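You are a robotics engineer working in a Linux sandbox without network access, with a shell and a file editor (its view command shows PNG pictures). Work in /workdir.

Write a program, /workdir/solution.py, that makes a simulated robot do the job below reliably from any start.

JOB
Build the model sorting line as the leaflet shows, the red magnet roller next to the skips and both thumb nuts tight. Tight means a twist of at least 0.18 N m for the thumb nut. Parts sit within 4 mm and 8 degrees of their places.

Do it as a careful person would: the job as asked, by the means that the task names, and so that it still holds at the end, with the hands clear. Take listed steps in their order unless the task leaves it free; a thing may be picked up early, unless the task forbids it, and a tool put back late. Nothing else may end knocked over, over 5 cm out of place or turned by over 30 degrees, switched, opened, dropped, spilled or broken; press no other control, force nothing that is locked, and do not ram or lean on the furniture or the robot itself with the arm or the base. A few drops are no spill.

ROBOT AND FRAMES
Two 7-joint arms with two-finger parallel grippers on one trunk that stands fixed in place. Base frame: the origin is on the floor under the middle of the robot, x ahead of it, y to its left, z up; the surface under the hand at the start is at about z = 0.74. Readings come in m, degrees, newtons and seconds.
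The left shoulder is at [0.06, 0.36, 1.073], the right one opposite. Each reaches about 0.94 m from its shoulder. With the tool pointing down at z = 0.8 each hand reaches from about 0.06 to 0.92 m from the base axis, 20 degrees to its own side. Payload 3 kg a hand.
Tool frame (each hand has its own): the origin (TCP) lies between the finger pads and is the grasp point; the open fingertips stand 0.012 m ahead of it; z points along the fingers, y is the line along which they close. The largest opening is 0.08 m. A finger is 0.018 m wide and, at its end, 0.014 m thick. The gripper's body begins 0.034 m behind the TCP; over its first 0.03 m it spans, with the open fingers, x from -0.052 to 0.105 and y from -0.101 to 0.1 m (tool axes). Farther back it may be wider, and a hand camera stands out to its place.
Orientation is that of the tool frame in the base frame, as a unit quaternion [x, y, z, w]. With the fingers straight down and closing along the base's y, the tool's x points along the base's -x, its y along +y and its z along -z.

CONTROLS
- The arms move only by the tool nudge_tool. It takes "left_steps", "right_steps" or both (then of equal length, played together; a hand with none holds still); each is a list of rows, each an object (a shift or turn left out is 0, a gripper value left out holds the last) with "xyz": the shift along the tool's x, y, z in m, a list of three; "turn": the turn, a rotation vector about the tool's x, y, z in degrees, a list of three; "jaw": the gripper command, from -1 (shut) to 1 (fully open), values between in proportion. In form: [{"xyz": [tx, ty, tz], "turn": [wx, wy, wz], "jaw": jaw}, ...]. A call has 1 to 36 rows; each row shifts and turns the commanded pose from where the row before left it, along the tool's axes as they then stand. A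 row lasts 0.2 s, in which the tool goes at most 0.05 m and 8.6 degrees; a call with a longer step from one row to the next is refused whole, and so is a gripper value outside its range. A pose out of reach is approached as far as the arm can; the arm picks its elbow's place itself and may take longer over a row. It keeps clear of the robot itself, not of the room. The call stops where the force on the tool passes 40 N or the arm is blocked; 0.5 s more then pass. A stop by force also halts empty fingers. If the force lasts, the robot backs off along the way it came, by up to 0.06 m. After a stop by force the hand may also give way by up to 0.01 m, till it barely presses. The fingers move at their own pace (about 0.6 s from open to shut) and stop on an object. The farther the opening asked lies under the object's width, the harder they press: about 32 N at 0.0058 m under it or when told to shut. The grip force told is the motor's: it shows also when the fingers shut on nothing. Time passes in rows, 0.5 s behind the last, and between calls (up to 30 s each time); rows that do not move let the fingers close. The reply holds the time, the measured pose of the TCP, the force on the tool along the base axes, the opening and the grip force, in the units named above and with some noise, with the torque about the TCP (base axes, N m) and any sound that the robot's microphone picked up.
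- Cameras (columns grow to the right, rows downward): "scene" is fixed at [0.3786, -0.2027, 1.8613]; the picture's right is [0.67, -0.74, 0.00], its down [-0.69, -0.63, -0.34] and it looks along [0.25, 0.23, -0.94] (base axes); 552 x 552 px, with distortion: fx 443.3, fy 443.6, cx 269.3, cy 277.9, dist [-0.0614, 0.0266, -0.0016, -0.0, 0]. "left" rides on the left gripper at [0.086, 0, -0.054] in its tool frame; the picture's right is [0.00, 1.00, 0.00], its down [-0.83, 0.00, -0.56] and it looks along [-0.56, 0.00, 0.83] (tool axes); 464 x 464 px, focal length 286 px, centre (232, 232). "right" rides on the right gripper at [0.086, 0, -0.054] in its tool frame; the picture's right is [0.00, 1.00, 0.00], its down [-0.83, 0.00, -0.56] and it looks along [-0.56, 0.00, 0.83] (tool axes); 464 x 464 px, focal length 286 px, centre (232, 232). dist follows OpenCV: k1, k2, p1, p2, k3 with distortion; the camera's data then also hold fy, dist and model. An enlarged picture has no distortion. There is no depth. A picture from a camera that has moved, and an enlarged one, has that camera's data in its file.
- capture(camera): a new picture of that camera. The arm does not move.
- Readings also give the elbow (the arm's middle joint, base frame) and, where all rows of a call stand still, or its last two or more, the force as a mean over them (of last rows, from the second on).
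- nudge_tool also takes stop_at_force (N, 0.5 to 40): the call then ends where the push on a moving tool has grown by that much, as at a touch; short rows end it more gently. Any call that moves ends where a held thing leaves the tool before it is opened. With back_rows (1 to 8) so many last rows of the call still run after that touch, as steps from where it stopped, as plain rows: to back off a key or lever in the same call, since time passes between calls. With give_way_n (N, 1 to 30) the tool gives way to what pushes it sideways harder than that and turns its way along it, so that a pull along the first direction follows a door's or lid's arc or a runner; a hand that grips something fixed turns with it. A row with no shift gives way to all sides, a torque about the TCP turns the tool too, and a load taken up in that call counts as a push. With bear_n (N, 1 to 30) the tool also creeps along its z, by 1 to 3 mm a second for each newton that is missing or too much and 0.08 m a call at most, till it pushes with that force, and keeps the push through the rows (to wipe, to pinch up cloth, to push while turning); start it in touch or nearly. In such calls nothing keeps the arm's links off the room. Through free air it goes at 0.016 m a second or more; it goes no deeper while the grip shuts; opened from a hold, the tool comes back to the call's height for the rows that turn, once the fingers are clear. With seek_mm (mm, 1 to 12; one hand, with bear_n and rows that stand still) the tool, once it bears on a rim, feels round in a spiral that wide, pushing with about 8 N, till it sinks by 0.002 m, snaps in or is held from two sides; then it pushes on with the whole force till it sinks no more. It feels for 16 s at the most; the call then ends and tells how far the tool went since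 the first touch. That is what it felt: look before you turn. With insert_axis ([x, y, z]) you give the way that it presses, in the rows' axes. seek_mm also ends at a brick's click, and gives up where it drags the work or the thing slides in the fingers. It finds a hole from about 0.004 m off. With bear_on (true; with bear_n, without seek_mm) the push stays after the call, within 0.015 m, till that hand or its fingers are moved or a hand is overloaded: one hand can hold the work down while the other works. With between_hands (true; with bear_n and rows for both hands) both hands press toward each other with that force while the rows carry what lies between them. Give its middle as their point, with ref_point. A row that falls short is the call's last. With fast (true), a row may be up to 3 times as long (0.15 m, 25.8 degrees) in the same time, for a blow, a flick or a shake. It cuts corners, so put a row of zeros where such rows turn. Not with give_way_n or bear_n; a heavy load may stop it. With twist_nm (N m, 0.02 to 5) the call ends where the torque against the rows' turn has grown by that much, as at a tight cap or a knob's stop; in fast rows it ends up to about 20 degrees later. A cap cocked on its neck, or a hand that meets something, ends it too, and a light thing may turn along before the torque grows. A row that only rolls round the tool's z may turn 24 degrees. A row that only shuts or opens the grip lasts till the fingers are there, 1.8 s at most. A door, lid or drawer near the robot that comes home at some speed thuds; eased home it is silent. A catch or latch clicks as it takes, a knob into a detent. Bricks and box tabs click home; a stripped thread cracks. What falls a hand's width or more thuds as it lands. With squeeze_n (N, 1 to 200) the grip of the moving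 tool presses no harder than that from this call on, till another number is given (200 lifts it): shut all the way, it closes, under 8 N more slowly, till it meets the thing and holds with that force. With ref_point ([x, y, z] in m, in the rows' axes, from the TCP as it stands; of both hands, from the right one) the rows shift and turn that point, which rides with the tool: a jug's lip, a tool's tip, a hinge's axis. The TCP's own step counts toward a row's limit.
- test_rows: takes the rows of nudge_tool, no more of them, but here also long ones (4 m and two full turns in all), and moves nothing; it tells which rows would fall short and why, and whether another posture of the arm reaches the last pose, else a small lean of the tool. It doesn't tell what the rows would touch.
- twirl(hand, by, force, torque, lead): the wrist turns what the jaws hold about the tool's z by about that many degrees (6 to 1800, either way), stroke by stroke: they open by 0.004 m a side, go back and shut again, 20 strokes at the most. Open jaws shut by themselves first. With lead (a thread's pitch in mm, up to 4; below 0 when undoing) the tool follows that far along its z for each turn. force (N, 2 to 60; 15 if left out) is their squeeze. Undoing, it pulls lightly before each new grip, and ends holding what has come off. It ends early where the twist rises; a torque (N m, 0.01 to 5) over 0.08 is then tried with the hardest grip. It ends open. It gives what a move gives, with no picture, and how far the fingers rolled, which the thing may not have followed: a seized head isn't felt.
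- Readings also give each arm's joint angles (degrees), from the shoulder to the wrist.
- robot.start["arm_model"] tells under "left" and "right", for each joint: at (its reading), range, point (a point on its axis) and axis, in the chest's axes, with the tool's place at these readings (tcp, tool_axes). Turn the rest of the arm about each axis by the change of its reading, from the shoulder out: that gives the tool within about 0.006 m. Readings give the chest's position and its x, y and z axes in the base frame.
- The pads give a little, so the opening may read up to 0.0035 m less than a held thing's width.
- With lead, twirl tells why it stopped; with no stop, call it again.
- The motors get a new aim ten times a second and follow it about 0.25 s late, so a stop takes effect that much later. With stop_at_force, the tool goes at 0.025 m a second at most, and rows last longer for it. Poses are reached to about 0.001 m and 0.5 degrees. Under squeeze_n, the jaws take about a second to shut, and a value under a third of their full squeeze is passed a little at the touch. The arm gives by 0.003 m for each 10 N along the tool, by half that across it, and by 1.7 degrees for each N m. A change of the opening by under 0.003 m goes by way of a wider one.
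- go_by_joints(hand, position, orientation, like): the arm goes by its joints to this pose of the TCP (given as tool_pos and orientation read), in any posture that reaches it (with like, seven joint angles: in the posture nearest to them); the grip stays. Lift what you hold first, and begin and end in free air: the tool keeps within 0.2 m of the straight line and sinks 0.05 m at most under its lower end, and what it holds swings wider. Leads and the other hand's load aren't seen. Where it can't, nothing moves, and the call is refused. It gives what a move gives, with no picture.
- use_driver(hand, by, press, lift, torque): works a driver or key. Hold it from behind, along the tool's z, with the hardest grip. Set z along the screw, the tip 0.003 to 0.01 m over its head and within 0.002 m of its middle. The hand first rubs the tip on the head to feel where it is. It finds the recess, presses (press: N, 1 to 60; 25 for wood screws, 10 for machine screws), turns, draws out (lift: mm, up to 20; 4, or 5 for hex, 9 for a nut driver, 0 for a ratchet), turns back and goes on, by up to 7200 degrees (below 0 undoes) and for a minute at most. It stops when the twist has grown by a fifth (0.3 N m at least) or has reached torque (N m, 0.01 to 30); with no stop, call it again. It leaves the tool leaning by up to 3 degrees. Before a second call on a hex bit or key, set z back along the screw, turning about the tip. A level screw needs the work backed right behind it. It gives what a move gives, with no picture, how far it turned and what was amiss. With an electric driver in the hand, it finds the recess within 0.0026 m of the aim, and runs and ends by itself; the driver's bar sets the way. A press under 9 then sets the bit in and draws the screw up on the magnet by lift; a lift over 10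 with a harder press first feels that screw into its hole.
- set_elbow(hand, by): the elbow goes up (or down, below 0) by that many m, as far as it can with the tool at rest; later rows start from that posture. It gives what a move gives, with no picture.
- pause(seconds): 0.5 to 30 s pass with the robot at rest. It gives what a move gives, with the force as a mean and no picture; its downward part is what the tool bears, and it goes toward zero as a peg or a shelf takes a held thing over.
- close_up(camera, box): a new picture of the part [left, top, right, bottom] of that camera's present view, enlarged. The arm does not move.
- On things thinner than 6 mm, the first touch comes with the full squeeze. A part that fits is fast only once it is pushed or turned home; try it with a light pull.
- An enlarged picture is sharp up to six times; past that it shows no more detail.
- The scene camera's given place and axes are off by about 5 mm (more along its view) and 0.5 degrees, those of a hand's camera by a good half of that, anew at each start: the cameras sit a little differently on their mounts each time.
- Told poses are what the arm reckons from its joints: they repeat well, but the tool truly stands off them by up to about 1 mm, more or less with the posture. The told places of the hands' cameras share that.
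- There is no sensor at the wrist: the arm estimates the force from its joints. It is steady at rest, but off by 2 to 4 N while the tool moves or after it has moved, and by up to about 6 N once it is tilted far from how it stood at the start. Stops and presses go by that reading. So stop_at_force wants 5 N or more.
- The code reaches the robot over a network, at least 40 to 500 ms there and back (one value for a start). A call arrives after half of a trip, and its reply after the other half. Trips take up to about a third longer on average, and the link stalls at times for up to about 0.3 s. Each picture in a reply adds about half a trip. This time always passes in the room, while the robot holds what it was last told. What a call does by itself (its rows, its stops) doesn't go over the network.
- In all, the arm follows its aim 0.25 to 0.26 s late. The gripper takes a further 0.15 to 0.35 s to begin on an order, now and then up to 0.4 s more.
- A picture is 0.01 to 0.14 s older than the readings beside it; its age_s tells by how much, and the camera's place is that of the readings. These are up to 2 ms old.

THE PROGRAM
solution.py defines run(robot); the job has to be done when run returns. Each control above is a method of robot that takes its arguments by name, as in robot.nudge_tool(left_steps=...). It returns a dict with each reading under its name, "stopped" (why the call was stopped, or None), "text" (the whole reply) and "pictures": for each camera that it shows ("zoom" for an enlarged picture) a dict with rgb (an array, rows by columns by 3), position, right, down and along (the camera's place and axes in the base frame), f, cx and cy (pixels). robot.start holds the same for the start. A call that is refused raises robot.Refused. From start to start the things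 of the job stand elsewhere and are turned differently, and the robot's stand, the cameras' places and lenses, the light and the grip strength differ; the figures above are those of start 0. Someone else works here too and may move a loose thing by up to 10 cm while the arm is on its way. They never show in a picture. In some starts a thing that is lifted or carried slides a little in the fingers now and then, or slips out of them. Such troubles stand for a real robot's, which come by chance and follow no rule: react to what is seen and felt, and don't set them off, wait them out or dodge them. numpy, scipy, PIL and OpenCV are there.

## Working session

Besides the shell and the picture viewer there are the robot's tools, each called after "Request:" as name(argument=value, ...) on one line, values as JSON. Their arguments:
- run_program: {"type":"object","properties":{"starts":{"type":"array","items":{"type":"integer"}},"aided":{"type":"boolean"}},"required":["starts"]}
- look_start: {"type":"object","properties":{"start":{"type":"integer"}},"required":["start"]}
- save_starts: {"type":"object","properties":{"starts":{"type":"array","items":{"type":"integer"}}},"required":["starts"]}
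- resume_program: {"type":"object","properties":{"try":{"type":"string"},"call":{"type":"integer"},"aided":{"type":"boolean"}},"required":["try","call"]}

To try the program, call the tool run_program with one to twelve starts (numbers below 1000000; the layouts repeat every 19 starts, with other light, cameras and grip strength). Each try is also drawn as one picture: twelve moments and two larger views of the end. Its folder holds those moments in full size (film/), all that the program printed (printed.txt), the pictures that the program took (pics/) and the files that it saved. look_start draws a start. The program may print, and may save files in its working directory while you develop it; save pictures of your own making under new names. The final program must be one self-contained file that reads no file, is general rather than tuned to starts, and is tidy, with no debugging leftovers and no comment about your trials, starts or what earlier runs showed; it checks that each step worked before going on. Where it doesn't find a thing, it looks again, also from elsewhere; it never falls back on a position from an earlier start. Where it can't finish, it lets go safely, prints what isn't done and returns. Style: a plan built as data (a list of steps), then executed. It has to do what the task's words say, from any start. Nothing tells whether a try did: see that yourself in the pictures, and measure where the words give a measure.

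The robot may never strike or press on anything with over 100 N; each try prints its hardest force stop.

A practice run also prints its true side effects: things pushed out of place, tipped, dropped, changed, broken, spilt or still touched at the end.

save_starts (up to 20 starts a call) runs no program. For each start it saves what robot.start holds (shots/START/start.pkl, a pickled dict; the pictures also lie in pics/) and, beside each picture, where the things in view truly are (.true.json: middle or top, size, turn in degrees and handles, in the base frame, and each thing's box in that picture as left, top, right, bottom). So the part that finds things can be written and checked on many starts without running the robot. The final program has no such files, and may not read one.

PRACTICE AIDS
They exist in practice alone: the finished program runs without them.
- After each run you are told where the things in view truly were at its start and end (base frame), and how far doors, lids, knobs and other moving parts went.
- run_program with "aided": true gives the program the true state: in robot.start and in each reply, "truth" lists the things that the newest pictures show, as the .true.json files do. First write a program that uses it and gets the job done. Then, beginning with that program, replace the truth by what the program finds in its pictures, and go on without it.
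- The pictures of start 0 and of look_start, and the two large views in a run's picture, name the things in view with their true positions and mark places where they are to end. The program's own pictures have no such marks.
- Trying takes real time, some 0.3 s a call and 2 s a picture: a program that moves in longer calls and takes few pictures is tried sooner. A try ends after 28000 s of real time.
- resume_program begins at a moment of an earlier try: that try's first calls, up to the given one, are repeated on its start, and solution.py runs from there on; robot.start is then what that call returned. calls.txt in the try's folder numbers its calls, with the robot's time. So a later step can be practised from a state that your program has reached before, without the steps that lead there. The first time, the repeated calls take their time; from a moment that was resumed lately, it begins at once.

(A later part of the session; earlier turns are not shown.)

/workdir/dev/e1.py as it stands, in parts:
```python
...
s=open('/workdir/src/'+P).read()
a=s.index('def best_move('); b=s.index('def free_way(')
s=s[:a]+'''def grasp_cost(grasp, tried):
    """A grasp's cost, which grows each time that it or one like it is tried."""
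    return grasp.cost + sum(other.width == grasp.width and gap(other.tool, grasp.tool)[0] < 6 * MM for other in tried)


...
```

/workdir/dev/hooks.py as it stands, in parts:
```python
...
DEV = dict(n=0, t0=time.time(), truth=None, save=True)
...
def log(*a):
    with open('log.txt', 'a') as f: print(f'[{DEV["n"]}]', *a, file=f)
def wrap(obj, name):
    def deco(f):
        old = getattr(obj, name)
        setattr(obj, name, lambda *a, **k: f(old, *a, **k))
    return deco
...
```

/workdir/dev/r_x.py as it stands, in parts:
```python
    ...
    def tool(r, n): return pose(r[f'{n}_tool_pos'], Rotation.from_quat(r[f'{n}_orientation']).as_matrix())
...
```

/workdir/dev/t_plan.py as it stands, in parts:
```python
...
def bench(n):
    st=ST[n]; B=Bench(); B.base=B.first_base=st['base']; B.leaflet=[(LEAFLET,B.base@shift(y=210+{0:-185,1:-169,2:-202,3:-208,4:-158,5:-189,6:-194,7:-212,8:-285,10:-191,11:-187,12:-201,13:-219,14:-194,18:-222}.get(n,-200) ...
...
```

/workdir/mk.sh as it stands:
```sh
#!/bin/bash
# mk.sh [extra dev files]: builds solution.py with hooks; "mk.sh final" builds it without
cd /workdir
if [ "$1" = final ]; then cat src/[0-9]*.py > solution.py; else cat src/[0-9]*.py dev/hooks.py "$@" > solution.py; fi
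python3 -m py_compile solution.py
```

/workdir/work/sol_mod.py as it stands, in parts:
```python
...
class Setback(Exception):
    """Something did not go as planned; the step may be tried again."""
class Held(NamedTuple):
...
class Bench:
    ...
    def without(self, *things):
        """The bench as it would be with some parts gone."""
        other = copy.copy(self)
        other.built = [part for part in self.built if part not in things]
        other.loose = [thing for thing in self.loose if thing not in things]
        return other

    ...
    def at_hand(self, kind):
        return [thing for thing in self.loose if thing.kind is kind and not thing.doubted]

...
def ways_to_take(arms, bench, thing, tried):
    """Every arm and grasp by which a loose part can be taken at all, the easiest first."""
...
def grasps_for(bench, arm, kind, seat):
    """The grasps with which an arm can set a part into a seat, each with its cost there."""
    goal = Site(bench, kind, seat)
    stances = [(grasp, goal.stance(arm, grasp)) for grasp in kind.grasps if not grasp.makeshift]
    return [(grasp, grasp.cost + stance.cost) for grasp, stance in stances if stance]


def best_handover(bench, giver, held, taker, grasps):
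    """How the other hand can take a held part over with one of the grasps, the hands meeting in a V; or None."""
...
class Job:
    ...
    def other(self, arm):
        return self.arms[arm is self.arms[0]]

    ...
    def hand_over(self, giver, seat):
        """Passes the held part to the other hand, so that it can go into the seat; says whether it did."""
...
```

```bash
cd /workdir && cat > dev/ho.py <<'E'

DEV['cap'] = 900
@wrap(Job, 'get_bearings')
def _(old, s):
    old(s); s.todo = s.todo[7:]; DEV['rng'] = np.random.default_rng(int(abs(s.bench.first_base[:3, 3].sum()) * 1e7)); DEV['seen'] = set()
@wrap(Job, 'choose')
def _(old, s, step):
    key = (step.kind.name, step.where); DEV['ho'] = False
    if key not in DEV['seen'] and (DEV['seen'].add(key) or DEV['rng'].random() < 0.55):
        b, seat = s.bench, s.bench.base @ step.seat; th = b.at_hand(step.kind)[0]
        moves = [m for m in ways_to_take(s.arms, b, th, []) if m.cost < 4 and abs(m.grasp.tool[2, 2]) < 0.85][:10]
        for i in DEV['rng'].permutation(len(moves)):
            m = moves[i]; o = s.other(m.arm)
            if best_handover(b.without(th), m.arm, Held(step.kind, m.grasp), o, grasps_for(b, o, step.kind, seat)):
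                DEV['ho'] = True; return m
    return old(s, step)
@wrap(Job, 'seating')
def _(old, s, arm, step, swing=180):
    if DEV.get('ho'):
        DEV['ho'] = False
        if s.hand_over(arm, s.bench.base @ step.seat): raise Setback('handed over on purpose')
    return old(s, arm, step, swing)
for _n in ('put_down', 'hand_over', 'make_room', 'drag'):
    @wrap(Job, _n)
    def _(old, s, *a, _n=_n, **k):
        t0 = time.process_time(); log('>>', _n, k); r = old(s, *a, **k); log('<<', _n, bool(r), f'{time.process_time() - t0:.1f}s', [a.joints for a in s.arms]); return r
E
./mk.sh dev/ho.py; rm -rf runs/02[6-9]_*/dbg runs/02[6-9]_*/pics; df -h . | tail -1
```

```text
/dev/vda        252G  6.7G   75G   9% /
```

Request:
run_program(starts=[133,134,135,136,137,138,139,141])

```text
start 133: the program ran to its end; ended at 893 s after 325 calls; force stops 0; side effects: none; picture: runs/033_start133/film.png
truly, at the start (base frame, m): side frame middle [0.722, 0.325, 0.779], turned -90.0 degrees; pillar middle [0.765, -0.26, 0.79], turned -90.0 degrees; green skip middle [0.68, -0.193, 0.768], turned 91.0 degrees; side frame middle [0.778, 0.325, 0.779], turned -90.0 degrees; pillar middle [0.765, -0.32, 0.79], turned -90.0 degrees; yellow skip middle [0.647, -0.358, 0.768], turned -176.0 degrees; roller middle [0.625, 0.405, 0.762], turned -90.0 degrees; roller middle [0.625, 0.325, 0.762], turned -90.0 degrees; roller middle [0.625, 0.285, 0.762], turned -90.0 degrees; roller middle [0.625, 0.245, 0.762], turned -90.0 degrees; magnet roller middle [0.625, 0.365, 0.762], turned -90.0 degrees; feed chute middle [0.758, 0.041, 0.798], turned 164.0 degrees; camera bridge middle [0.824, -0.392, 0.756], turned 5.0 degrees; thumb nut middle [0.574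, -0.193, 0.756], turned 26.0 degrees; thumb nut middle [0.5, -0.279, 0.749], turned 27.0 degrees; sorting line base middle [0.6, 0.033, 0.809], turned -90.0 degrees
truly, at the end (base frame, m): side frame middle [0.722, 0.325, 0.779], turned -90.0 degrees; pillar middle [0.765, -0.26, 0.79], turned -90.0 degrees; green skip middle [0.568, -0.092, 0.774], turned 90.0 degrees; side frame middle [0.778, 0.325, 0.779], turned -90.0 degrees; pillar middle [0.765, -0.32, 0.79], turned -90.0 degrees; yellow skip middle [0.633, -0.092, 0.774], turned -90.0 degrees; roller middle [0.625, 0.405, 0.762], turned -90.0 degrees; roller middle [0.625, 0.325, 0.762], turned -90.0 degrees; roller middle [0.625, 0.285, 0.762], turned -90.0 degrees; roller middle [0.625, 0.245, 0.762], turned -90.0 degrees; magnet roller middle [0.625, 0.365, 0.762], turned -90.0 degrees; feed chute middle [0.798, -0.008, 0.779], turned -131.0 degrees; camera bridge middle [0.824, -0.392, 0.756], turned 5.0 degrees; thumb nut middle [0.574, -0.193, 0.756], turned 26.0 degrees; thumb nut middle [0.5, -0.279, 0.749], turned 27.0 degrees; orange t-shirt middle [0.604, 0.607, 0.77], its own corners (two of the hem, then the upper outer ends) [[0.636, 0.618, 0.748], [0.61, 0.625, 0.741], [0.545, 0.693, 0.741], [0.631, 0.507, 0.742]], the middle of its top edge [0.56, 0.59, 0.742], 22% lying open
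truly, parts that move: recycling station waste flap turns from 0 (shut) to 70 (open) degrees: -0 at the start, -0 to -0 on the way, -0 at the end
Setback: the feed chute slipped out of the fingers
Stopped: no feed chute is to be found
Not done: fit the feed chute in the square pocket
Not done: fit the pillar over the far stud
Not done: fit the pillar over the near stud
Not done: fit the camera bridge on the pillars
Not done: fit the thumb nut on the far stud
Not done: fit the thumb nut on the near stud
Not done: tighten the thumb nut on the far stud
Not done: tighten the thumb nut on the near stud

start 134: the program ran to its end; ended at 479 s after 256 calls; force stops 4, the hardest at 58 N; side effects: none; picture: runs/033_start134/film.png
truly, at the start (base frame, m): side frame middle [0.722, 0.375, 0.779], turned -90.0 degrees; pillar middle [0.765, -0.21, 0.79], turned -90.0 degrees; green skip middle [0.68, -0.135, 0.768], turned -90.0 degrees; side frame middle [0.778, 0.375, 0.779], turned -90.0 degrees; pillar middle [0.765, -0.27, 0.79], turned -90.0 degrees; yellow skip middle [0.68, -0.21, 0.768], turned -90.0 degrees; roller middle [0.625, 0.454, 0.762], turned -90.0 degrees; roller middle [0.625, 0.374, 0.762], turned -90.0 degrees; roller middle [0.625, 0.334, 0.762], turned -90.0 degrees; roller middle [0.625, 0.294, 0.762], turned -90.0 degrees; magnet roller middle [0.625, 0.414, 0.762], turned -90.0 degrees; feed chute middle [0.602, -0.136, 0.798], turned 70.0 degrees; camera bridge middle [0.832, -0.294, 0.755], turned -173.0 degrees; thumb nut middle [0.513, -0.178, 0.756], turned -88.0 degrees; thumb nut middle [0.61, -0.237, 0.756], turned 32.0 degrees; red napkin middle [0.634, -0.45, 0.752], its own corners [[0.665, -0.477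, 0.741], [0.621, -0.524, 0.761], [0.582, -0.486, 0.752], [0.709, -0.37, 0.741]], 33% lying open
truly, at the end (base frame, m): side frame middle [0.667, 0.27, 0.779], turned -86.0 degrees; pillar middle [0.439, 0.138, 0.749], turned 14.0 degrees; green skip middle [0.601, -0.223, 0.77], turned 105.0 degrees; side frame middle [0.723, 0.274, 0.779], turned -86.0 degrees; pillar middle [0.643, 0.024, 0.812], turned -101.0 degrees; yellow skip middle [0.685, -0.182, 0.772], turned 112.0 degrees; roller middle [0.565, 0.342, 0.762], turned -85.0 degrees; roller middle [0.571, 0.261, 0.762], turned -86.0 degrees; roller middle [0.574, 0.222, 0.762], turned -85.0 degrees; roller middle [0.577, 0.181, 0.762], turned -86.0 degrees; magnet roller middle [0.568, 0.302, 0.762], turned -86.0 degrees; feed chute middle [0.582, 0.052, 0.793], turned -56.0 degrees; camera bridge middle [0.832, -0.294, 0.755], turned -173.0 degrees; thumb nut middle [0.501, -0.296, 0.756], turned -84.0 degrees; thumb nut middle [0.602, -0.35, 0.756], turned 37.0 degrees; orange t-shirt middle [0.604, 0.657, 0.77], its own corners (two of the hem, then the upper outer ends) [[0.636, 0.668, 0.748], [0.61, 0.675, 0.741], [0.546, 0.743, 0.741], [0.631, 0.557, 0.742]], the middle of its top edge [0.56, 0.64, 0.742], 22% lying open
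Setback: handed over on purpose
Setback: the pillar does not go in
Setback: the pillar does not go in
Setback: the left arm was stopped: stopped in row 11 (left hand): the force on the tool passed its limit at 44 N (the readings are from after the stop); the commanded pose is now the measured one
Setback: the left arm was stopped: stopped in row 7 (left hand): the force on the tool passed its limit at 44 N (the readings are from after the stop); the commanded pose is now the measured one
Setback: the pillar slipped out of the fingers
Setback: the pillar slipped out of the fingers
Setback: the fingers met something on their way down
Setback: the fingers met something on their way down
Setback: the fingers met something on their way down
Setback: the fingers met something on their way down
Setback: the fingers met something on their way down
Setback: the fingers met something on their way down
Setback: the fingers met something on their way down
Stopped: the fingers met something on their way down
Not done: fit the pillar over the near stud
Not done: fit the camera bridge on the pillars
Not done: fit the thumb nut on the far stud
Not done: fit the thumb nut on the near stud
Not done: tighten the thumb nut on the far stud
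Not done: tighten the thumb nut on the near stud

start 135: the program ran to its end; ended at 1132 s after 411 calls; force stops 2, the hardest at 48 N; side effects: none; picture: runs/033_start135/film.png
truly, at the start (base frame, m): side frame middle [0.772, 0.275, 0.779], turned -90.0 degrees; pillar middle [0.815, -0.31, 0.79], turned -90.0 degrees; green skip middle [0.73, -0.235, 0.768], turned -90.0 degrees; side frame middle [0.828, 0.275, 0.779], turned -90.0 degrees; pillar middle [0.815, -0.37, 0.79], turned -90.0 degrees; yellow skip middle [0.708, -0.31, 0.768], turned -61.0 degrees; roller middle [0.675, 0.355, 0.762], turned -90.0 degrees; roller middle [0.675, 0.275, 0.762], turned -90.0 degrees; roller middle [0.675, 0.235, 0.762], turned -90.0 degrees; roller middle [0.675, 0.195, 0.762], turned -90.0 degrees; magnet roller middle [0.675, 0.315, 0.762], turned -90.0 degrees; feed chute middle [0.905, -0.325, 0.79], turned -85.0 degrees; camera bridge middle [0.601, -0.386, 0.764], turned -95.0 degrees; thumb nut middle [0.561, -0.214, 0.756], turned -144.0 degrees; thumb nut middle [0.613, -0.333, 0.756], turned 58.0 degrees; orange t-shirt middle [0.654, 0.557, 0.77], its own corners (two of the hem, then the upper outer ends) [[0.686, 0.568, 0.748], [0.66, 0.575, 0.741], [0.596, 0.643, 0.741], [0.681, 0.457, 0.742]], the middle of its top edge [0.61, 0.54, 0.742], 22% lying open
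truly, at the end (base frame, m): side frame middle [0.772, 0.275, 0.779], turned -90.0 degrees; pillar middle [0.593, 0.007, 0.806], turned 52.0 degrees; green skip middle [0.617, -0.144, 0.774], turned -90.0 degrees; side frame middle [0.828, 0.275, 0.779], turned -90.0 degrees; pillar middle [0.704, 0.007, 0.806], turned -138.0 degrees; yellow skip middle [0.682, -0.143, 0.774], turned -90.0 degrees; roller middle [0.675, 0.354, 0.762], turned -90.0 degrees; roller middle [0.675, 0.274, 0.762], turned -90.0 degrees; roller middle [0.675, 0.234, 0.762], turned -90.0 degrees; roller middle [0.675, 0.194, 0.762], turned -90.0 degrees; magnet roller middle [0.675, 0.314, 0.762], turned -90.0 degrees; feed chute middle [0.649, 0.109, 0.804], turned -90.0 degrees; camera bridge middle [0.65, 0.007, 0.859], turned -90.0 degrees; thumb nut middle [0.593, 0.007, 0.865], turned 43.0 degrees; thumb nut middle [0.705, 0.007, 0.865], turned 175.0 degrees; orange t-shirt middle [0.654, 0.557, 0.77], its own corners (two of the hem, then the upper outer ends) [[0.686, 0.568, 0.748], [0.66, 0.575, 0.741], [0.596, 0.643, 0.741], [0.681, 0.457, 0.742]], the middle of its top edge [0.61, 0.54, 0.742], 22% lying open
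Setback: the pillar was in the way
Setback: handed over on purpose
Setback: the pillar does not go in
Setback: the pillar does not go in
Setback: the pillar slipped out of the fingers
Setback: there is no room to take the pillar
Setback: handed over on purpose
Setback: the thumb nut is not seen on the far stud
Setback: the thumb nut could not go in as it was held

start 136: the program ran to its end; ended at 902 s after 342 calls; force stops 1, the hardest at 51 N; side effects: none; picture: runs/033_start136/film.png
truly, at the start (base frame, m): side frame middle [0.722, 0.325, 0.779], turned -90.0 degrees; pillar middle [0.765, -0.26, 0.79], turned -90.0 degrees; green skip middle [0.721, -0.109, 0.768], turned -155.0 degrees; side frame middle [0.778, 0.325, 0.779], turned -90.0 degrees; pillar middle [0.765, -0.32, 0.79], turned -90.0 degrees; yellow skip middle [0.662, -0.206, 0.768], turned 50.0 degrees; roller middle [0.625, 0.404, 0.762], turned -90.0 degrees; roller middle [0.625, 0.324, 0.762], turned -90.0 degrees; roller middle [0.625, 0.284, 0.762], turned -90.0 degrees; roller middle [0.625, 0.244, 0.762], turned -90.0 degrees; magnet roller middle [0.625, 0.364, 0.762], turned -90.0 degrees; feed chute middle [0.761, -0.387, 0.79], turned -98.0 degrees; camera bridge middle [0.496, -0.203, 0.757], turned 150.0 degrees; thumb nut middle [0.6, -0.185, 0.756], turned -90.0 degrees; thumb nut middle [0.6, -0.255, 0.756], turned -90.0 degrees; sorting line base middle [0.6, 0.033, 0.809], turned -90.0 degrees
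truly, at the end (base frame, m): side frame middle [0.722, 0.325, 0.779], turned -90.0 degrees; pillar middle [0.656, 0.057, 0.806], turned -78.0 degrees; green skip middle [0.568, -0.093, 0.774], turned -90.0 degrees; side frame middle [0.778, 0.325, 0.779], turned -90.0 degrees; pillar middle [0.544, 0.057, 0.806], turned -161.0 degrees; yellow skip middle [0.634, -0.093, 0.774], turned 90.0 degrees; roller middle [0.625, 0.404, 0.762], turned -90.0 degrees; roller middle [0.625, 0.324, 0.762], turned -90.0 degrees; roller middle [0.625, 0.284, 0.762], turned -90.0 degrees; roller middle [0.625, 0.244, 0.762], turned -90.0 degrees; magnet roller middle [0.625, 0.364, 0.762], turned -90.0 degrees; feed chute middle [0.599, 0.159, 0.804], turned -90.0 degrees; camera bridge middle [0.6, 0.058, 0.859], turned 90.0 degrees; thumb nut middle [0.544, 0.057, 0.865], turned -118.0 degrees; thumb nut middle [0.656, 0.058, 0.865], turned -138.0 degrees; orange t-shirt middle [0.604, 0.607, 0.77], its own corners (two of the hem, then the upper outer ends) [[0.636, 0.618, 0.748], [0.61, 0.625, 0.741], [0.546, 0.693, 0.741], [0.631, 0.507, 0.742]], the middle of its top edge [0.56, 0.59, 0.742], 22% lying open
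Setback: the green skip slipped out of the fingers
Setback: handed over on purpose
Setback: the pillar does not go in
Setback: the pillar does not go in
Setback: the pillar slipped out of the fingers
Setback: handed over on purpose

start 137: the program ran to its end; ended at 973 s after 371 calls; force stops 0; side effects: none; picture: runs/033_start137/film.png
truly, at the start (base frame, m): side frame middle [0.772, 0.275, 0.779], turned -90.0 degrees; pillar middle [0.815, -0.31, 0.79], turned -90.0 degrees; green skip middle [0.73, -0.235, 0.768], turned -90.0 degrees; side frame middle [0.828, 0.275, 0.779], turned -90.0 degrees; pillar middle [0.815, -0.37, 0.79], turned -90.0 degrees; yellow skip middle [0.75, -0.328, 0.768], turned -95.0 degrees; roller middle [0.675, 0.355, 0.762], turned -90.0 degrees; roller middle [0.675, 0.275, 0.762], turned -90.0 degrees; roller middle [0.675, 0.235, 0.762], turned -90.0 degrees; roller middle [0.675, 0.195, 0.762], turned -90.0 degrees; magnet roller middle [0.675, 0.315, 0.762], turned -90.0 degrees; feed chute middle [0.83, -0.12, 0.798], turned -78.0 degrees; camera bridge middle [0.593, -0.336, 0.763], turned 13.0 degrees; thumb nut middle [0.65, -0.235, 0.756], turned -90.0 degrees; thumb nut middle [0.65, -0.305, 0.756], turned -90.0 degrees; orange t-shirt middle [0.654, 0.557, 0.77], its own corners (two of the hem, then the upper outer ends) [[0.686, 0.568, 0.748], [0.66, 0.575, 0.741], [0.596, 0.643, 0.741], [0.681, 0.457, 0.742]], the middle of its top edge [0.61, 0.54, 0.742], 22% lying open
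truly, at the end (base frame, m): side frame middle [0.772, 0.275, 0.779], turned -90.0 degrees; pillar middle [0.706, 0.007, 0.806], turned -46.0 degrees; green skip middle [0.616, -0.143, 0.774], turned -90.0 degrees; side frame middle [0.828, 0.275, 0.779], turned -90.0 degrees; pillar middle [0.593, 0.008, 0.806], turned 88.0 degrees; yellow skip middle [0.682, -0.143, 0.774], turned -90.0 degrees; roller middle [0.675, 0.354, 0.762], turned -90.0 degrees; roller middle [0.675, 0.274, 0.762], turned -90.0 degrees; roller middle [0.675, 0.234, 0.762], turned -90.0 degrees; roller middle [0.675, 0.194, 0.762], turned -90.0 degrees; magnet roller middle [0.675, 0.314, 0.762], turned -90.0 degrees; feed chute middle [0.649, 0.11, 0.804], turned -90.0 degrees; camera bridge middle [0.649, 0.007, 0.859], turned -90.0 degrees; thumb nut middle [0.593, 0.007, 0.865], turned -154.0 degrees; thumb nut middle [0.705, 0.007, 0.865], turned -129.0 degrees; orange t-shirt middle [0.654, 0.557, 0.77], its own corners (two of the hem, then the upper outer ends) [[0.686, 0.568, 0.748], [0.66, 0.575, 0.741], [0.596, 0.643, 0.741], [0.681, 0.457, 0.742]], the middle of its top edge [0.61, 0.54, 0.742], 22% lying open
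Setback: the green skip is not where it was
Setback: there is no room to take the green skip
Setback: handed over on purpose
Setback: the pillar does not go in
Setback: the pillar does not go in
Setback: the pillar slipped out of the fingers
Setback: the pillar slipped out of the fingers
Setback: handed over on purpose

start 138: the program ran to its end; ended at 1071 s after 387 calls; force stops 0; side effects: none; picture: runs/033_start138/film.png
truly, at the start (base frame, m): side frame middle [0.722, 0.275, 0.779], turned -90.0 degrees; pillar middle [0.765, -0.31, 0.79], turned -90.0 degrees; green skip middle [0.68, -0.235, 0.768], turned -90.0 degrees; side frame middle [0.778, 0.275, 0.779], turned -90.0 degrees; pillar middle [0.765, -0.37, 0.79], turned -90.0 degrees; yellow skip middle [0.68, -0.31, 0.768], turned -90.0 degrees; roller middle [0.625, 0.355, 0.762], turned -90.0 degrees; roller middle [0.625, 0.275, 0.762], turned -90.0 degrees; roller middle [0.625, 0.235, 0.762], turned -90.0 degrees; roller middle [0.625, 0.195, 0.762], turned -90.0 degrees; magnet roller middle [0.625, 0.315, 0.762], turned -90.0 degrees; feed chute middle [0.842, -0.31, 0.79], turned -171.0 degrees; camera bridge middle [0.645, -0.377, 0.767], turned -90.0 degrees; thumb nut middle [0.543, -0.225, 0.756], turned -151.0 degrees; thumb nut middle [0.541, -0.288, 0.756], turned -35.0 degrees; sorting line base middle [0.6, -0.017, 0.809], turned -90.0 degrees
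truly, at the end (base frame, m): side frame middle [0.722, 0.275, 0.779], turned -90.0 degrees; pillar middle [0.544, 0.007, 0.806], turned 157.0 degrees; green skip middle [0.566, -0.143, 0.774], turned -90.0 degrees; side frame middle [0.778, 0.275, 0.779], turned -90.0 degrees; pillar middle [0.655, 0.008, 0.806], turned 3.0 degrees; yellow skip middle [0.632, -0.143, 0.774], turned -90.0 degrees; roller middle [0.625, 0.354, 0.762], turned -90.0 degrees; roller middle [0.625, 0.274, 0.762], turned -90.0 degrees; roller middle [0.625, 0.234, 0.762], turned -90.0 degrees; roller middle [0.625, 0.194, 0.762], turned -90.0 degrees; magnet roller middle [0.625, 0.314, 0.762], turned -90.0 degrees; feed chute middle [0.599, 0.109, 0.804], turned -90.0 degrees; camera bridge middle [0.599, 0.007, 0.859], turned -90.0 degrees; thumb nut middle [0.543, 0.007, 0.865], turned 170.0 degrees; thumb nut middle [0.655, 0.007, 0.865], turned -66.0 degrees; orange t-shirt middle [0.604, 0.557, 0.77], its own corners (two of the hem, then the upper outer ends) [[0.636, 0.568, 0.748], [0.61, 0.575, 0.741], [0.546, 0.643, 0.741], [0.631, 0.457, 0.742]], the middle of its top edge [0.56, 0.54, 0.742], 22% lying open
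Setback: handed over on purpose
Setback: the pillar does not go in
Setback: the pillar does not go in
Setback: the pillar slipped out of the fingers
Setback: handed over on purpose
Setback: the pillar does not go in
Setback: the base was not where it had been

start 139: the program ran to its end; ended at 1012 s after 346 calls; force stops 0; side effects: none; picture: runs/033_start139/film.png
truly, at the start (base frame, m): side frame middle [0.722, 0.225, 0.779], turned -90.0 degrees; pillar middle [0.765, -0.36, 0.79], turned -90.0 degrees; green skip middle [0.68, -0.285, 0.768], turned -90.0 degrees; side frame middle [0.778, 0.225, 0.779], turned -90.0 degrees; pillar middle [0.765, -0.42, 0.79], turned -90.0 degrees; yellow skip middle [0.641, -0.366, 0.768], turned 10.0 degrees; roller middle [0.625, 0.305, 0.762], turned -90.0 degrees; roller middle [0.625, 0.225, 0.762], turned -90.0 degrees; roller middle [0.625, 0.185, 0.762], turned -90.0 degrees; roller middle [0.625, 0.145, 0.762], turned -90.0 degrees; magnet roller middle [0.625, 0.265, 0.762], turned -90.0 degrees; feed chute middle [0.835, -0.445, 0.79], turned 6.0 degrees; camera bridge middle [0.645, -0.427, 0.767], turned -90.0 degrees; thumb nut middle [0.546, -0.336, 0.756], turned -14.0 degrees; thumb nut middle [0.524, -0.396, 0.756], turned -20.0 degrees; sorting line base middle [0.6, -0.067, 0.809], turned -90.0 degrees
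truly, at the end (base frame, m): side frame middle [0.722, 0.225, 0.779], turned -90.0 degrees; pillar middle [0.654, -0.043, 0.806], turned -74.0 degrees; green skip middle [0.566, -0.193, 0.774], turned -90.0 degrees; side frame middle [0.778, 0.225, 0.779], turned -90.0 degrees; pillar middle [0.543, -0.042, 0.806], turned 166.0 degrees; yellow skip middle [0.631, -0.193, 0.774], turned 90.0 degrees; roller middle [0.625, 0.305, 0.762], turned -90.0 degrees; roller middle [0.625, 0.225, 0.762], turned -90.0 degrees; roller middle [0.625, 0.185, 0.762], turned -90.0 degrees; roller middle [0.625, 0.145, 0.762], turned -90.0 degrees; magnet roller middle [0.625, 0.265, 0.762], turned -90.0 degrees; feed chute middle [0.599, 0.059, 0.804], turned -90.0 degrees; camera bridge middle [0.599, -0.042, 0.859], turned -90.0 degrees; thumb nut middle [0.543, -0.043, 0.865], turned -36.0 degrees; thumb nut middle [0.655, -0.043, 0.865], turned -35.0 degrees; orange t-shirt middle [0.604, 0.507, 0.77], its own corners (two of the hem, then the upper outer ends) [[0.636, 0.518, 0.748], [0.61, 0.525, 0.741], [0.546, 0.593, 0.741], [0.631, 0.407, 0.742]], the middle of its top edge [0.56, 0.49, 0.742], 22% lying open
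Setback: the feed chute slipped out of the fingers
Setback: the feed chute could not go in as it was held
Setback: handed over on purpose
Setback: the pillar does not go in
Setback: the pillar does not go in

start 141: the program ran to its end; ended at 759 s after 265 calls; force stops 0; side effects: none; picture: runs/033_start141/film.png
truly, at the start (base frame, m): side frame middle [0.722, 0.325, 0.779], turned -90.0 degrees; pillar middle [0.765, -0.26, 0.79], turned -90.0 degrees; green skip middle [0.68, -0.185, 0.768], turned -90.0 degrees; side frame middle [0.778, 0.325, 0.779], turned -90.0 degrees; pillar middle [0.765, -0.32, 0.79], turned -90.0 degrees; yellow skip middle [0.659, -0.266, 0.768], turned 28.0 degrees; roller middle [0.625, 0.404, 0.762], turned -90.0 degrees; roller middle [0.625, 0.324, 0.762], turned -90.0 degrees; roller middle [0.625, 0.284, 0.762], turned -90.0 degrees; roller middle [0.625, 0.244, 0.762], turned -90.0 degrees; magnet roller middle [0.625, 0.364, 0.762], turned -90.0 degrees; feed chute middle [0.606, -0.166, 0.798], turned -3.0 degrees; camera bridge middle [0.645, -0.327, 0.767], turned -90.0 degrees; thumb nut middle [0.538, -0.17, 0.756], turned -177.0 degrees; thumb nut middle [0.574, -0.228, 0.756], turned -118.0 degrees; orange t-shirt middle [0.604, 0.607, 0.77], its own corners (two of the hem, then the upper outer ends) [[0.636, 0.618, 0.748], [0.61, 0.625, 0.741], [0.546, 0.693, 0.741], [0.631, 0.507, 0.742]], the middle of its top edge [0.56, 0.59, 0.742], 22% lying open
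truly, at the end (base frame, m): side frame middle [0.722, 0.325, 0.779], turned -90.0 degrees; pillar middle [0.544, 0.057, 0.806], turned -82.0 degrees; green skip middle [0.568, -0.094, 0.774], turned -90.0 degrees; side frame middle [0.778, 0.325, 0.779], turned -90.0 degrees; pillar middle [0.656, 0.058, 0.806], turned -55.0 degrees; yellow skip middle [0.634, -0.093, 0.774], turned 91.0 degrees; roller middle [0.625, 0.404, 0.762], turned -90.0 degrees; roller middle [0.625, 0.324, 0.762], turned -90.0 degrees; roller middle [0.625, 0.284, 0.762], turned -90.0 degrees; roller middle [0.625, 0.244, 0.762], turned -90.0 degrees; magnet roller middle [0.625, 0.364, 0.762], turned -90.0 degrees; feed chute middle [0.599, 0.159, 0.804], turned -90.0 degrees; camera bridge middle [0.599, 0.057, 0.859], turned -89.0 degrees; thumb nut middle [0.544, 0.057, 0.865], turned 145.0 degrees; thumb nut middle [0.656, 0.057, 0.865], turned -155.0 degrees; orange t-shirt middle [0.604, 0.607, 0.77], its own corners (two of the hem, then the upper outer ends) [[0.636, 0.618, 0.748], [0.61, 0.625, 0.741], [0.546, 0.693, 0.741], [0.631, 0.507, 0.742]], the middle of its top edge [0.56, 0.59, 0.742], 22% lying open
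Setback: the feed chute was in the way
```

```bash
cd /workdir; grep -h "leaflet y\|JMAX\|UNWIND\|unwound\|cramped" runs/033_*/log.txt | cut -c1-250; grep -n -B12 -A62 "handed over on purpose" runs/033_start134/log.txt | cut -c1-230 | head -90
```

```text
[17] leaflet y 28
[179] UNWIND right [-9.3, -98.5, 78.7, 173.7, 80.0, 88.0, -3.0] [ 0.27 -0.17  0.94]
[181]   unwound [36.5, -46.2, -53.8, 142.9, -37.5, 73.1, -49.3] [-0. -0.  0.] 0.08
[184] UNWIND right [51.2, -96.6, -57.5, 173.8, -65.8, 92.3, 14.2] [ 0.32 -0.37  1.  ]
[186]   unwound [36.4, -46.3, -53.7, 143.0, -37.4, 72.8, -49.1] [0. 0. 0.] 0.08
[193] UNWIND left [-58.2, -98.8, 64.2, 173.8, 70.2, 97.6, -76.2] [0.32 0.37 0.97]
[195]   unwound [28.7, -39.7, -48.2, 143.6, -30.7, 68.6, -54.8] [ 0. -0. -0.] 0.0797
[198] UNWIND left [43.5, -94.3, -57.2, 173.8, -64.4, 89.2, 7.3] [0.32 0.4  1.  ]
[200]   unwound [28.6, -39.8, -48.2, 143.6, -30.8, 68.6, -54.5] [-0.  0.  0.] 0.0797
[203] UNWIND left [35.5, -89.7, -57.7, 173.8, -64.5, 81.6, -4.7] [0.33 0.42 1.  ]
[205]   unwound [28.8, -39.8, -48.2, 143.6, -30.7, 68.7, -54.7] [-0. -0. -0.] 0.0797
[209] UNWIND right [54.8, -72.1, -68.6, 145.0, -62.4, 87.2, -32.4] [ 0.42 -0.53  1.01]
[211]   unwound [36.4, -46.1, -53.7, 143.0, -37.4, 72.8, -49.1] [ 0.  0. -0.] 0.08
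[244]   cramped right [128.4, -26.4, -114.3, 116.8, -35.5, 61.6, -37.7] [ 0.62 -0.29  0.97] [-0.05 -0.13 -0.99]
[245] UNWIND right [128.4, -26.4, -114.3, 116.8, -35.5, 61.6, -37.7] [ 0.62 -0.29  0.97]
[247]   unwound [43.9, -53.6, -57.9, 141.9, -43.9, 78.5, -43.7] [ 0.  0. -0.] 0.08
[248]   cramped right [134.9, -48.0, -116.7, 90.2, -50.7, 76.1, -41.5] [ 0.73 -0.36  0.97] [-0.04 -0.14 -0.99]
[249] UNWIND right [134.9, -48.0, -116.7, 90.2, -50.7, 76.1, -41.5] [ 0.73 -0.36  0.97]
[251]   unwound [44.1, -54.7, -58.1, 142.0, -44.7, 78.8, -43.1] [-0. -0.  0.] 0.08
[252]   cramped right [163.7, -55.2, -118.9, 75.3, -51.1, 83.6, -24.7] [ 0.72 -0.11  0.97] [-0.05 -0.13 -0.99]
[253] UNWIND right [163.7, -55.2, -118.9, 75.3, -51.1, 83.6, -24.7] [ 0.72 -0.11  0.97]
[255]   unwound [36.4, -46.4, -53.7, 143.1, -37.6, 72.8, -49.2] [-0.  0.  0.] 0.08
[325] JMAX {'right': array([163.7,  98.6, 118.9, 174. ,  81. ,  94.2,  88.7]), 'left': array([ 58.9,  98.8,  64.3, 173.9,  70.3,  97.6, 167.9])}
[19] leaflet y 44
[158]   cramped right [-132.0, 58.5, 113.0, 146.6, -54.3, 75.4, -38.5] [ 0.42 -0.53  1.01] [ 0.  0. -1.]
[178] UNWIND right [-132.0, 58.5, 113.0, 146.6, -54.3, 75.4, -38.5] [ 0.42 -0.53  1.01]
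[180]   unwound [13.1, -32.1, -35.3, 144.9, -20.2, 63.7, -63.4] [-0. -0. -0.] 0.0327
[256] JMAX {'right': array([132.4,  80.6, 120.7, 151.1,  79.2,  97.5, 107.9]), 'left': array([112.6,  55.7, 100.1, 151.5,  79.3,  73.4,  99.8])}
[17] leaflet y 18
[172]   cramped right [-88.5, -42.4, 128.1, 103.8, 41.0, 55.1, -23.3] [0.5  0.1  0.89] [-0.01 -0.   -1.  ]
[181] UNWIND right [-89.1, -43.9, 129.5, 104.4, 42.1, 52.9, -23.5] [0.5  0.1  0.87]
[183]   unwound [5.4, -29.6, -28.5, 145.1, -15.3, 62.5, -67.4] [-0. -0. -0.] 0.0193
[234]   cramped right [-4.5, 23.0, 34.8, 116.7, -128.5, 8.6, 117.7] [0.59 0.   0.96] [ 0.65  0.38 -0.66]
[243] UNWIND right [-36.1, 52.9, 69.2, 125.0, -134.1, 34.1, 95.4] [ 0.57 -0.    0.9 ]
[245]   unwound [5.4, -29.8, -28.4, 145.2, -15.7, 62.3, -67.2] [-0. -0.  0.] 0.0321
[323]   cramped left [123.3, -78.2, -101.9, 142.0, -28.2, 5.1, -66.1] [0.5  0.01 0.98] [ 0.02 -0.95 -0.32]
[333]   cramped right [-146.7, 38.2, 122.9, 148.6, -36.4, 60.5, -51.9] [ 0.42 -0.53  1.01] [-0.    0.01 -1.  ]
[333] UNWIND left [129.3, -82.8, -108.7, 138.5, -30.5, 1.2, -70.7] [ 0.5  -0.01  0.92]
[335]   unwound [28.6, -40.0, -48.1, 143.8, -31.1, 68.6, -54.6] [ 0.  0. -0.] 0.0291
[348] UNWIND right [-146.7, 38.2, 122.9, 148.6, -36.4, 60.5, -51.9] [ 0.42 -0.53  1.01]
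[350]   unwound [5.3, -29.8, -28.5, 145.3, -15.5, 62.1, -67.5] [-0. -0. -0.] 0.041
[354]   cramped right [20.5, 26.4, -3.5, 132.8, -127.1, 18.3, -34.7] [ 0.53 -0.2   0.78] [ 0.57 -0.11 -0.81]
[360] UNWIND right [21.4, 22.4, -5.9, 133.3, -121.1, 15.5, -42.6] [ 0.54 -0.21  0.81]
[362]   unwound [3.8, -29.3, -26.9, 145.3, -14.6, 62.1, -68.3] [-0.  0. -0.] 0.0281
[411] JMAX {'right': array([146.7,  73.9, 134. , 151.5, 142.6,  78.9, 150.1]), 'left': array([129.3,  82.8, 108.7, 151.3, 106.8,  83.3,  75.7])}
[17] leaflet y 4
[142]   cramped right [-137.9, 48.5, 116.0, 147.6, -46.6, 67.1, -44.3] [ 0.42 -0.53  1.01] [ 0.  0. -1.]
[161] UNWIND right [-137.9, 48.5, 116.0, 147.6, -46.6, 67.1, -44.3] [ 0.42 -0.53  1.01]
[163]   unwound [36.4, -46.4, -53.8, 143.1, -37.6, 72.7, -49.3] [ 0. -0. -0.] 0.0324
[280]   cramped right [118.2, 26.8, -143.5, 150.8, 19.6, 52.9, -95.0] [ 0.42 -0.53  1.01] [ 0. -0. -1.]
[303] UNWIND right [118.2, 26.8, -143.5, 150.8, 19.6, 52.9, -95.0] [ 0.42 -0.53  1.01]
[305]   unwound [36.1, -45.8, -53.5, 143.0, -37.1, 72.6, -49.3] [-0. -0. -0.] 0.041
[342] JMAX {'right': array([138.6,  72.8, 143.5, 150.8,  85.8,  76.3, 118.6]), 'left': array([ 41.1,  67.1,  39.8, 151.8,  99.4,  67. , 131.9])}
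[17] leaflet y 60
[140]   cramped right [-148.1, 36.9, 124.0, 149.1, -35.5, 58.9, -52.8] [ 0.42 -0.53  1.01] [ 0. -0. -1.]
[162] UNWIND right [-148.1, 36.9, 124.0, 149.1, -35.5, 58.9, -52.8] [ 0.42 -0.53  1.01]
[164]   unwound [50.0, -62.6, -60.3, 141.2, -50.9, 85.2, -38.0] [ 0.  0. -0.] 0.0318
[165]   cramped right [134.3, -15.3, -108.3, 142.4, -25.1, 35.3, 46.2] [ 0.47 -0.14  0.89] [-0.    0.01 -1.  ]
[167] UNWIND right [134.3, -15.3, -108.3, 142.4, -25.1, 35.3, 46.2] [ 0.47 -0.14  0.89]
[169]   unwound [49.9, -62.1, -60.2, 141.0, -50.4, 85.1, -38.3] [0. 0. 0.] 0.0801
[170]   cramped right [150.7, -64.7, -122.6, 67.1, -52.3, 73.3, 18.0] [ 0.81 -0.31  0.9 ] [ 0.    0.01 -1.  ]
[179] UNWIND right [150.7, -66.6, -122.7, 67.4, -54.1, 72.2, 17.7] [ 0.81 -0.31  0.88]
[181]   unwound [50.1, -62.7, -60.3, 141.1, -50.7, 85.4, -38.0] [-0. -0.  0.] 0.0192
[263]   cramped left [126.2, -17.0, -92.6, 137.2, 47.4, 26.2, -99.7] [0.5  0.03 0.99] [ 0.   -0.68 -0.74]
[273] UNWIND left [144.7, -27.8, -109.0, 136.7, 43.6, 15.0, -102.3] [0.5  0.01 0.93]
[275]   unwound [28.4, -39.6, -48.1, 143.8, -30.8, 68.5, -54.8] [-0.  0.  0.] 0.0248
[371] JMAX {'right': array([151.8,  70.2, 127.4, 151. ,  77.1,  85.6, 162.8]), 'left': array([144.7,  50.3, 109. , 151.3, 100. ,  70.3, 118.4])}
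[17] leaflet y 32
[185]   cramped right [-125.9, -46.5, 130.2, 108.7, 98.5, 20.5, -70.0] [ 0.75 -0.31  0.89] [ 0.61  0.05 -0.79]
[194] UNWIND right [-127.5, -50.3, 130.2, 105.1, 97.1, 23.3, -67.6] [ 0.76 -0.31  0.88]
[196]   unwound [55.3, -71.1, -61.1, 140.3, -56.1, 92.3, -33.8] [-0. -0.  0.] 0.0195
[231]   cramped right [154.1, -41.5, -109.8, 108.0, -36.4, 67.6, 58.7] [ 0.54 -0.02  0.96] [-0.14  0.   -0.99]
[232] UNWIND right [154.1, -41.5, -109.8, 108.0, -36.4, 67.6, 58.7] [ 0.54 -0.02  0.96]
[234]   unwound [55.8, -71.4, -61.3, 140.1, -56.2, 92.8, -33.5] [-0.  0. -0.] 0.0799
[235]   cramped right [161.3, -43.7, -115.2, 99.9, -36.0, 70.0, 56.8] [ 0.57 -0.    0.96] [-0.14 -0.   -0.99]
[236] UNWIND right [161.3, -43.7, -115.2, 99.9, -36.0, 70.0, 56.8] [ 0.57 -0.    0.96]
[238]   unwound [55.6, -71.3, -61.3, 140.2, -56.3, 92.6, -33.6] [-0. -0. -0.] 0.0799
[239]   cramped right [155.2, -31.4, -111.0, 116.6, -27.6, 60.6, 58.3] [0.49 0.   0.96] [-0.14  0.   -0.99]
[240] UNWIND right [155.2, -31.4, -111.0, 116.6, -27.6, 60.6, 58.3] [0.49 0.   0.96]
[242]   unwound [55.2, -70.6, -61.2, 140.2, -55.8, 92.0, -33.9] [-0.  0.  0.] 0.0799
[387] JMAX {'right': array([161.3,  77.6, 134.5, 155.5, 104.9,  92.8, 157.3]), 'left': array([ 71.6,  63.7,  62.3, 151.2, 106.1, 105.4,  74. ])}
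[17] leaflet y 18
[120]   cramped right [-147.2, 37.7, 123.3, 148.7, -36.0, 60.1, -52.7] [ 0.42 -0.53  1.01] [-0.  0. -1.]
[135] UNWIND right [-147.2, 37.7, 123.3, 148.7, -36.0, 60.1, -52.7] [ 0.42 -0.53  1.01]
[137]   unwound [49.9, -62.5, -60.3, 141.1, -50.5, 85.1, -38.1] [-0.  0. -0.] 0.0416
[141]   cramped right [116.1, -65.0, -120.1, 106.2, -104.7, 26.1, 51.2] [ 0.75 -0.42  0.85] [ 0.6   0.05 -0.8 ]
[147] UNWIND right [115.7, -63.9, -117.0, 105.5, -99.3, 28.3, 46.9] [ 0.76 -0.42  0.88]
[149]   unwound [47.1, -58.3, -59.3, 141.5, -47.6, 82.1, -40.6] [-0. -0.  0.] 0.0191
[346] JMAX {'right': array([147.2,  73.1, 127.5, 155.8, 105.8,  85.1, 184.2]), 'left': array([ 66.4,  44.3,  51.7, 151.1, 110.3,  68.8,  72.8])}
[17] leaflet y -72
[265] JMAX {'right': array([ 57.1,  47.2,  25.4, 151.1,  13.3,  73.4, 118.8]), 'left': array([ 35. ,  55.9,  29.8, 151.2,  31.5,  65.5,  84.4])}
47-[129]   glide off [-0.05  0.49  2.01] [ 0.04 -0.18 -0.02] dF [2.2 0.2 3.2] 
48-[134] sight pillar off [-0.03 -0.54  1.46] 0.3 support 0.95
49-[134] TAKE right pillar [ 164.18 -293.18   27.73] grasp [ 0.    2.46 80.15] x [ 0.    0.79 -0.62] z [ 0.   -0.62 -0.79] cost 1.9 cpu 36 real 339 sim 241.5
50-[137] examine pillar off [ 1.39  0.69 -1.61] 1.3 support 1.0
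51-[140]   glide off [-0.15 -0.03 -0.53] [0.18 0.12 0.11] dF [ 0.3 -0.1  0.2] 
52-[141]   shut moved [-0.06  0.   -0.08  0.01 -0.11 -0.  ] F [-1.1  1.4 -2.4] opening 0.0186
53-[144] held pillar change(tool) [ 2.42  0.13 -1.38  0.38 -1.7  -0.57] support 0.97 opening 0.0186
54-[144] >> hand_over {}
55-[147] held pillar change(tool) [-0.96 -0.27  0.61 -0.29  1.09  0.01] support 0.98 opening 0.0186
56-[153]   glide off [ 0.37 -0.34 -0.5 ] [0.01 0.01 0.02] dF [ 1.9 -0.4 -0.5] 
57-[154]   shut moved [-0.    0.03 -0.09  0.    0.    0.  ] F [-3.1 -0.3 -2.3] opening 0.0186
58-[157] << hand_over True 1.0s [[-49.7, 73.1, 86.1, 146.3, 29.8, -5.1, 69.2], [112.5, -25.1, -100.0, 149.0, 79.3, 46.2, -59.5]]
59:[157] SETBACK handed over on purpose
60-[158]   cramped right [-132.0, 58.5, 113.0, 146.6, -54.3, 75.4, -38.5] [ 0.42 -0.53  1.01] [ 0.  0. -1.]
61-[161] held pillar change(tool) [-0.18  0.    0.17  0.01  0.45 -0.06] support 1.0 opening 0.0186
62-[162] base [-0.25 -0.03 -0.14  0.01  0.03  0.01] support 0.96
63-[164]   move 1 calls off [-0.42 -0.15 -0.05] [-0.21 -0.24 -0.15]
64-[165]   glide off [0.47 0.27 0.15] [0.22 0.39 0.08] dF [-1.1  0.1  0.6] 
65-[166] SETBACK the pillar does not go in
66-[169] held pillar change(tool) [ 0.02  0.01 -0.02 -0.01  0.02 -0.04] support 1.0 opening 0.0186
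67-[170] base [-0.41  0.59 -0.17  0.08  0.06  0.03] support 0.96
68-[172]   move 1 calls off [ 0.68 -0.34 -0.15] [-0.33  0.11 -0.02]
69-[173]   glide off [ 0.18  0.28 -0.35] [-0.04 -0.28 -0.01] dF [ 0.5  1.2 -0.1] 
70-[174] SETBACK the pillar does not go in
71-[174] >> put_down {}
72-[175]   FORCE STOP ['put_down:1800', 'travel:1622', 'go:1616', 'move:911', 'glide:906', 'nudge:886', 'call:827'] [1.8, 5.5, 1.6] [-0.7, -0.1, 0.0]
73-[175]   reply nudge_tool {} | stopped in row 11 (left hand): the force on the tool passed its limit at 44 N (the readings are from after the stop); the commanded pose is now the measured one | left joints allow a turn about the
74-[175] SETBACK the left arm was stopped: stopped in row 11 (left hand): the force on the tool passed its limit at 44 N (the readings are from after the stop); the commanded pose is now the measured one
75-[175] >> put_down {}
76-[176]   FORCE STOP ['put_down:1800', 'travel:1622', 'go:1616', 'move:911', 'glide:906', 'nudge:886', 'call:827'] [1.3, 6.7, 7.0] [-2.0, 1.0, 1.1]
77-[176]   reply nudge_tool {} | stopped in row 7 (left hand): the force on the tool passed its limit at 44 N (the readings are from after the stop); the commanded pose is now the measured one | left joints allow a turn about the 
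78-[176] SETBACK the left arm was stopped: stopped in row 7 (left hand): the force on the tool passed its limit at 44 N (the readings are from after the stop); the commanded pose is now the measured one
79-[176] >> put_down {}
80-[177]   FORCE STOP ['put_down:1800', 'travel:1622', 'go:1616', 'move:911', 'glide:906', 'nudge:886', 'call:827'] [-0.3, -0.6, -0.7] [0.2, 1.4, 1.5]
81-[177]   reply nudge_tool {} | stopped in row 6 (left hand): the force on the tool passed its limit at 58 N (the readings are from after the stop); the commanded pose is now the measured one | left joints allow a turn about the 
82-[177] SETBACK the pillar slipped out of the fingers
83-[178]   reply nudge_tool {} | None | left joints allow a turn about the tool's z of: [180.0, -190.0] heard: thud stops so far: 3, the hardest at 58 N
84-[178] UNWIND right [-132.0, 58.5, 113.0, 146.6, -54.3, 75.4, -38.5] [ 0.42 -0.53  1.01]
85-[180]   unwound [13.1, -32.1, -35.3, 144.9, -20.2, 63.7, -63.4] [-0. -0. -0.] 0.0327
86-[185] scan right 3.7s 4 pics ?thumb nut [  11.04 -319.96   -6.36] tilt 0; +pillar [ 22.02 -85.54  43.63] tilt 180
87-[188] scan right 1.7s 2 pics +thumb nut [ -98.32 -379.25   -7.45] tilt 0
88-[188] TAKE right pillar [ 22.02 -85.54  43.63] grasp [ 0.  0. 81.] x [0. 1. 0.] z [ 0.  0. -1.] cost 1.3 cpu 46 real 572 sim 357.6
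89-[191] examine pillar off [ 0.49 -0.4  -0.38] 0.3 support 0.87
90-[194]   glide off [-0.69  0.11  0.03] [-0.05  0.14  0.  ] dF [ 1.4 -3.5 -0.7] 
91-[195]   shut moved [ 0.05 -0.09 -0.    0.    0.    0.  ] F [-0.5 -1.8  1.5] opening 0.0186
92-[198] held pillar change(tool) [-0.63 -0.07  0.11  0.49 -0.03 -0.15] support 1.0 opening 0.0186
93-[200]   FORCE STOP ['work:1948', 'fit:1904', 'aim:1847', 'travel:1622', 'go:1616', 'move:911', 'glide:906', 'nudge:886', 'call:827'] [-2.2, 0.5, 0.6] [4.3, -5.4, 10.9]
94-[200]   reply nudge_tool {} | stopped in row 2 (right hand): the force on the tool passed its limit at 53 N (the readings are from after the stop); the commanded pose is now the measured one | right joints allow a turn about th
95-[200] SETBACK the pillar slipped out of the fingers
96-[205] scan right 1.7s 4 pics +pillar [-157.36   45.96  -11.81] tilt 90
97-[205] TAKE right pillar [-157.36   45.96  -11.81] grasp [ 0.    5.93 79.73] x [ 0.    0.68 -0.73] z [ 0.   -0.73 -0.68] cost 5.3 cpu 50 real 636 sim 383.9
98-[208] examine pillar off [-0.8   0.35 -1.23] 0.5 support 0.77
99-[211]   glide off [-1.17  4.5   6.03] [ 0.34 -0.66  0.56] dF [ 1.3  0.5 -0.2] stopped in row 6 
100-[212] SETBACK the fingers met something on their way down
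101-[212] TAKE right pillar [-158.16   46.3   -12.88] grasp [ 0.    5.93 79.73] x [ 0.    0.68 -0.73] z [ 0.   -0.73 -0.68] cost 6.6 cpu 52 real 662 sim 403.3
102-[215] examine pillar off [-0.02  0.85 -0.54] 0.2 support 0.76
103-[218]   glide off [-0.94  6.07  5.92] [ 0.45 -0.51  0.26] dF [0.3 0.  3.7] stopped in row 6 
104-[219] SETBACK the fingers met something on their way down
105-[219] TAKE right pillar [-158.18   47.15  -12.81] grasp [ 0.    5.93 79.73] x [ 0.    0.68 -0.73] z [ 0.   -0.73 -0.68] cost 7.5 cpu 55 real 680 sim 414.0
106-[222] examine pillar off [-0.39  0.19 -0.51] 0.4 support 0.78
107-[225]   glide off [-1.72  5.6   6.03] [ 0.18 -0.48 -0.04] dF [-0.6  1.6  0.3] stopped in row 6 
108-[226] SETBACK the fingers met something on their way down
109-[226] TAKE right pillar [-158.57   47.34  -12.94] grasp [ 0.    5.93 79.73] x [ 0.    0.68 -0.73] z [ 0.   -0.73 -0.68] cost 8.4 cpu 57 real 701 sim 425.1
110-[229] examine pillar off [-0.94  2.58 -0.71] 0.2 support 0.78
111-[232]   glide off [-1.05  5.1   6.03] [ 0.66 -0.69  0.73] dF [-1.  -1.2 -0.5] stopped in row 6 
112-[233] SETBACK the fingers met something on their way down
113-[233] TAKE right pillar [-159.52   49.92  -12.89] grasp [ 0.    5.93 79.73] x [ 0.    0.68 -0.73] z [ 0.   -0.73 -0.68] cost 9.2 cpu 60 real 721 sim 436.4
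114-[236] examine pillar off [ 0.    1.13 -0.59] 0.5 support 0.78
115-[239]   glide off [-1.41  4.3   5.59] [ 0.55 -0.64  0.25] dF [ 0.3 -0.4  1.9] stopped in row 6 
116-[240] SETBACK the fingers met something on their way down
117-[240] TAKE right pillar [-159.52   51.05  -12.76] grasp [ 0.    5.93 79.73] x [ 0.    0.68 -0.73] z [ 0.   -0.73 -0.68] cost 10.2 cpu 62 real 740 sim 447.9
118-[243] examine pillar off [-0.86  3.22 -1.96] 0.6 support 1.0
119-[246]   glide off [-0.41  5.33  5.91] [ 0.43 -0.7   0.34] dF [-2.1  0.   3.5] stopped in row 6 
120-[247] SETBACK the fingers met something on their way down
121-[247] TAKE right pillar [-160.38   54.28  -12.82] grasp [ 0.    5.93 79.73] x [ 0.    0.68 -0.73] z [ 0.   -0.73 -0.68] cost 11.2 cpu 65 real 759 sim 459.0
```

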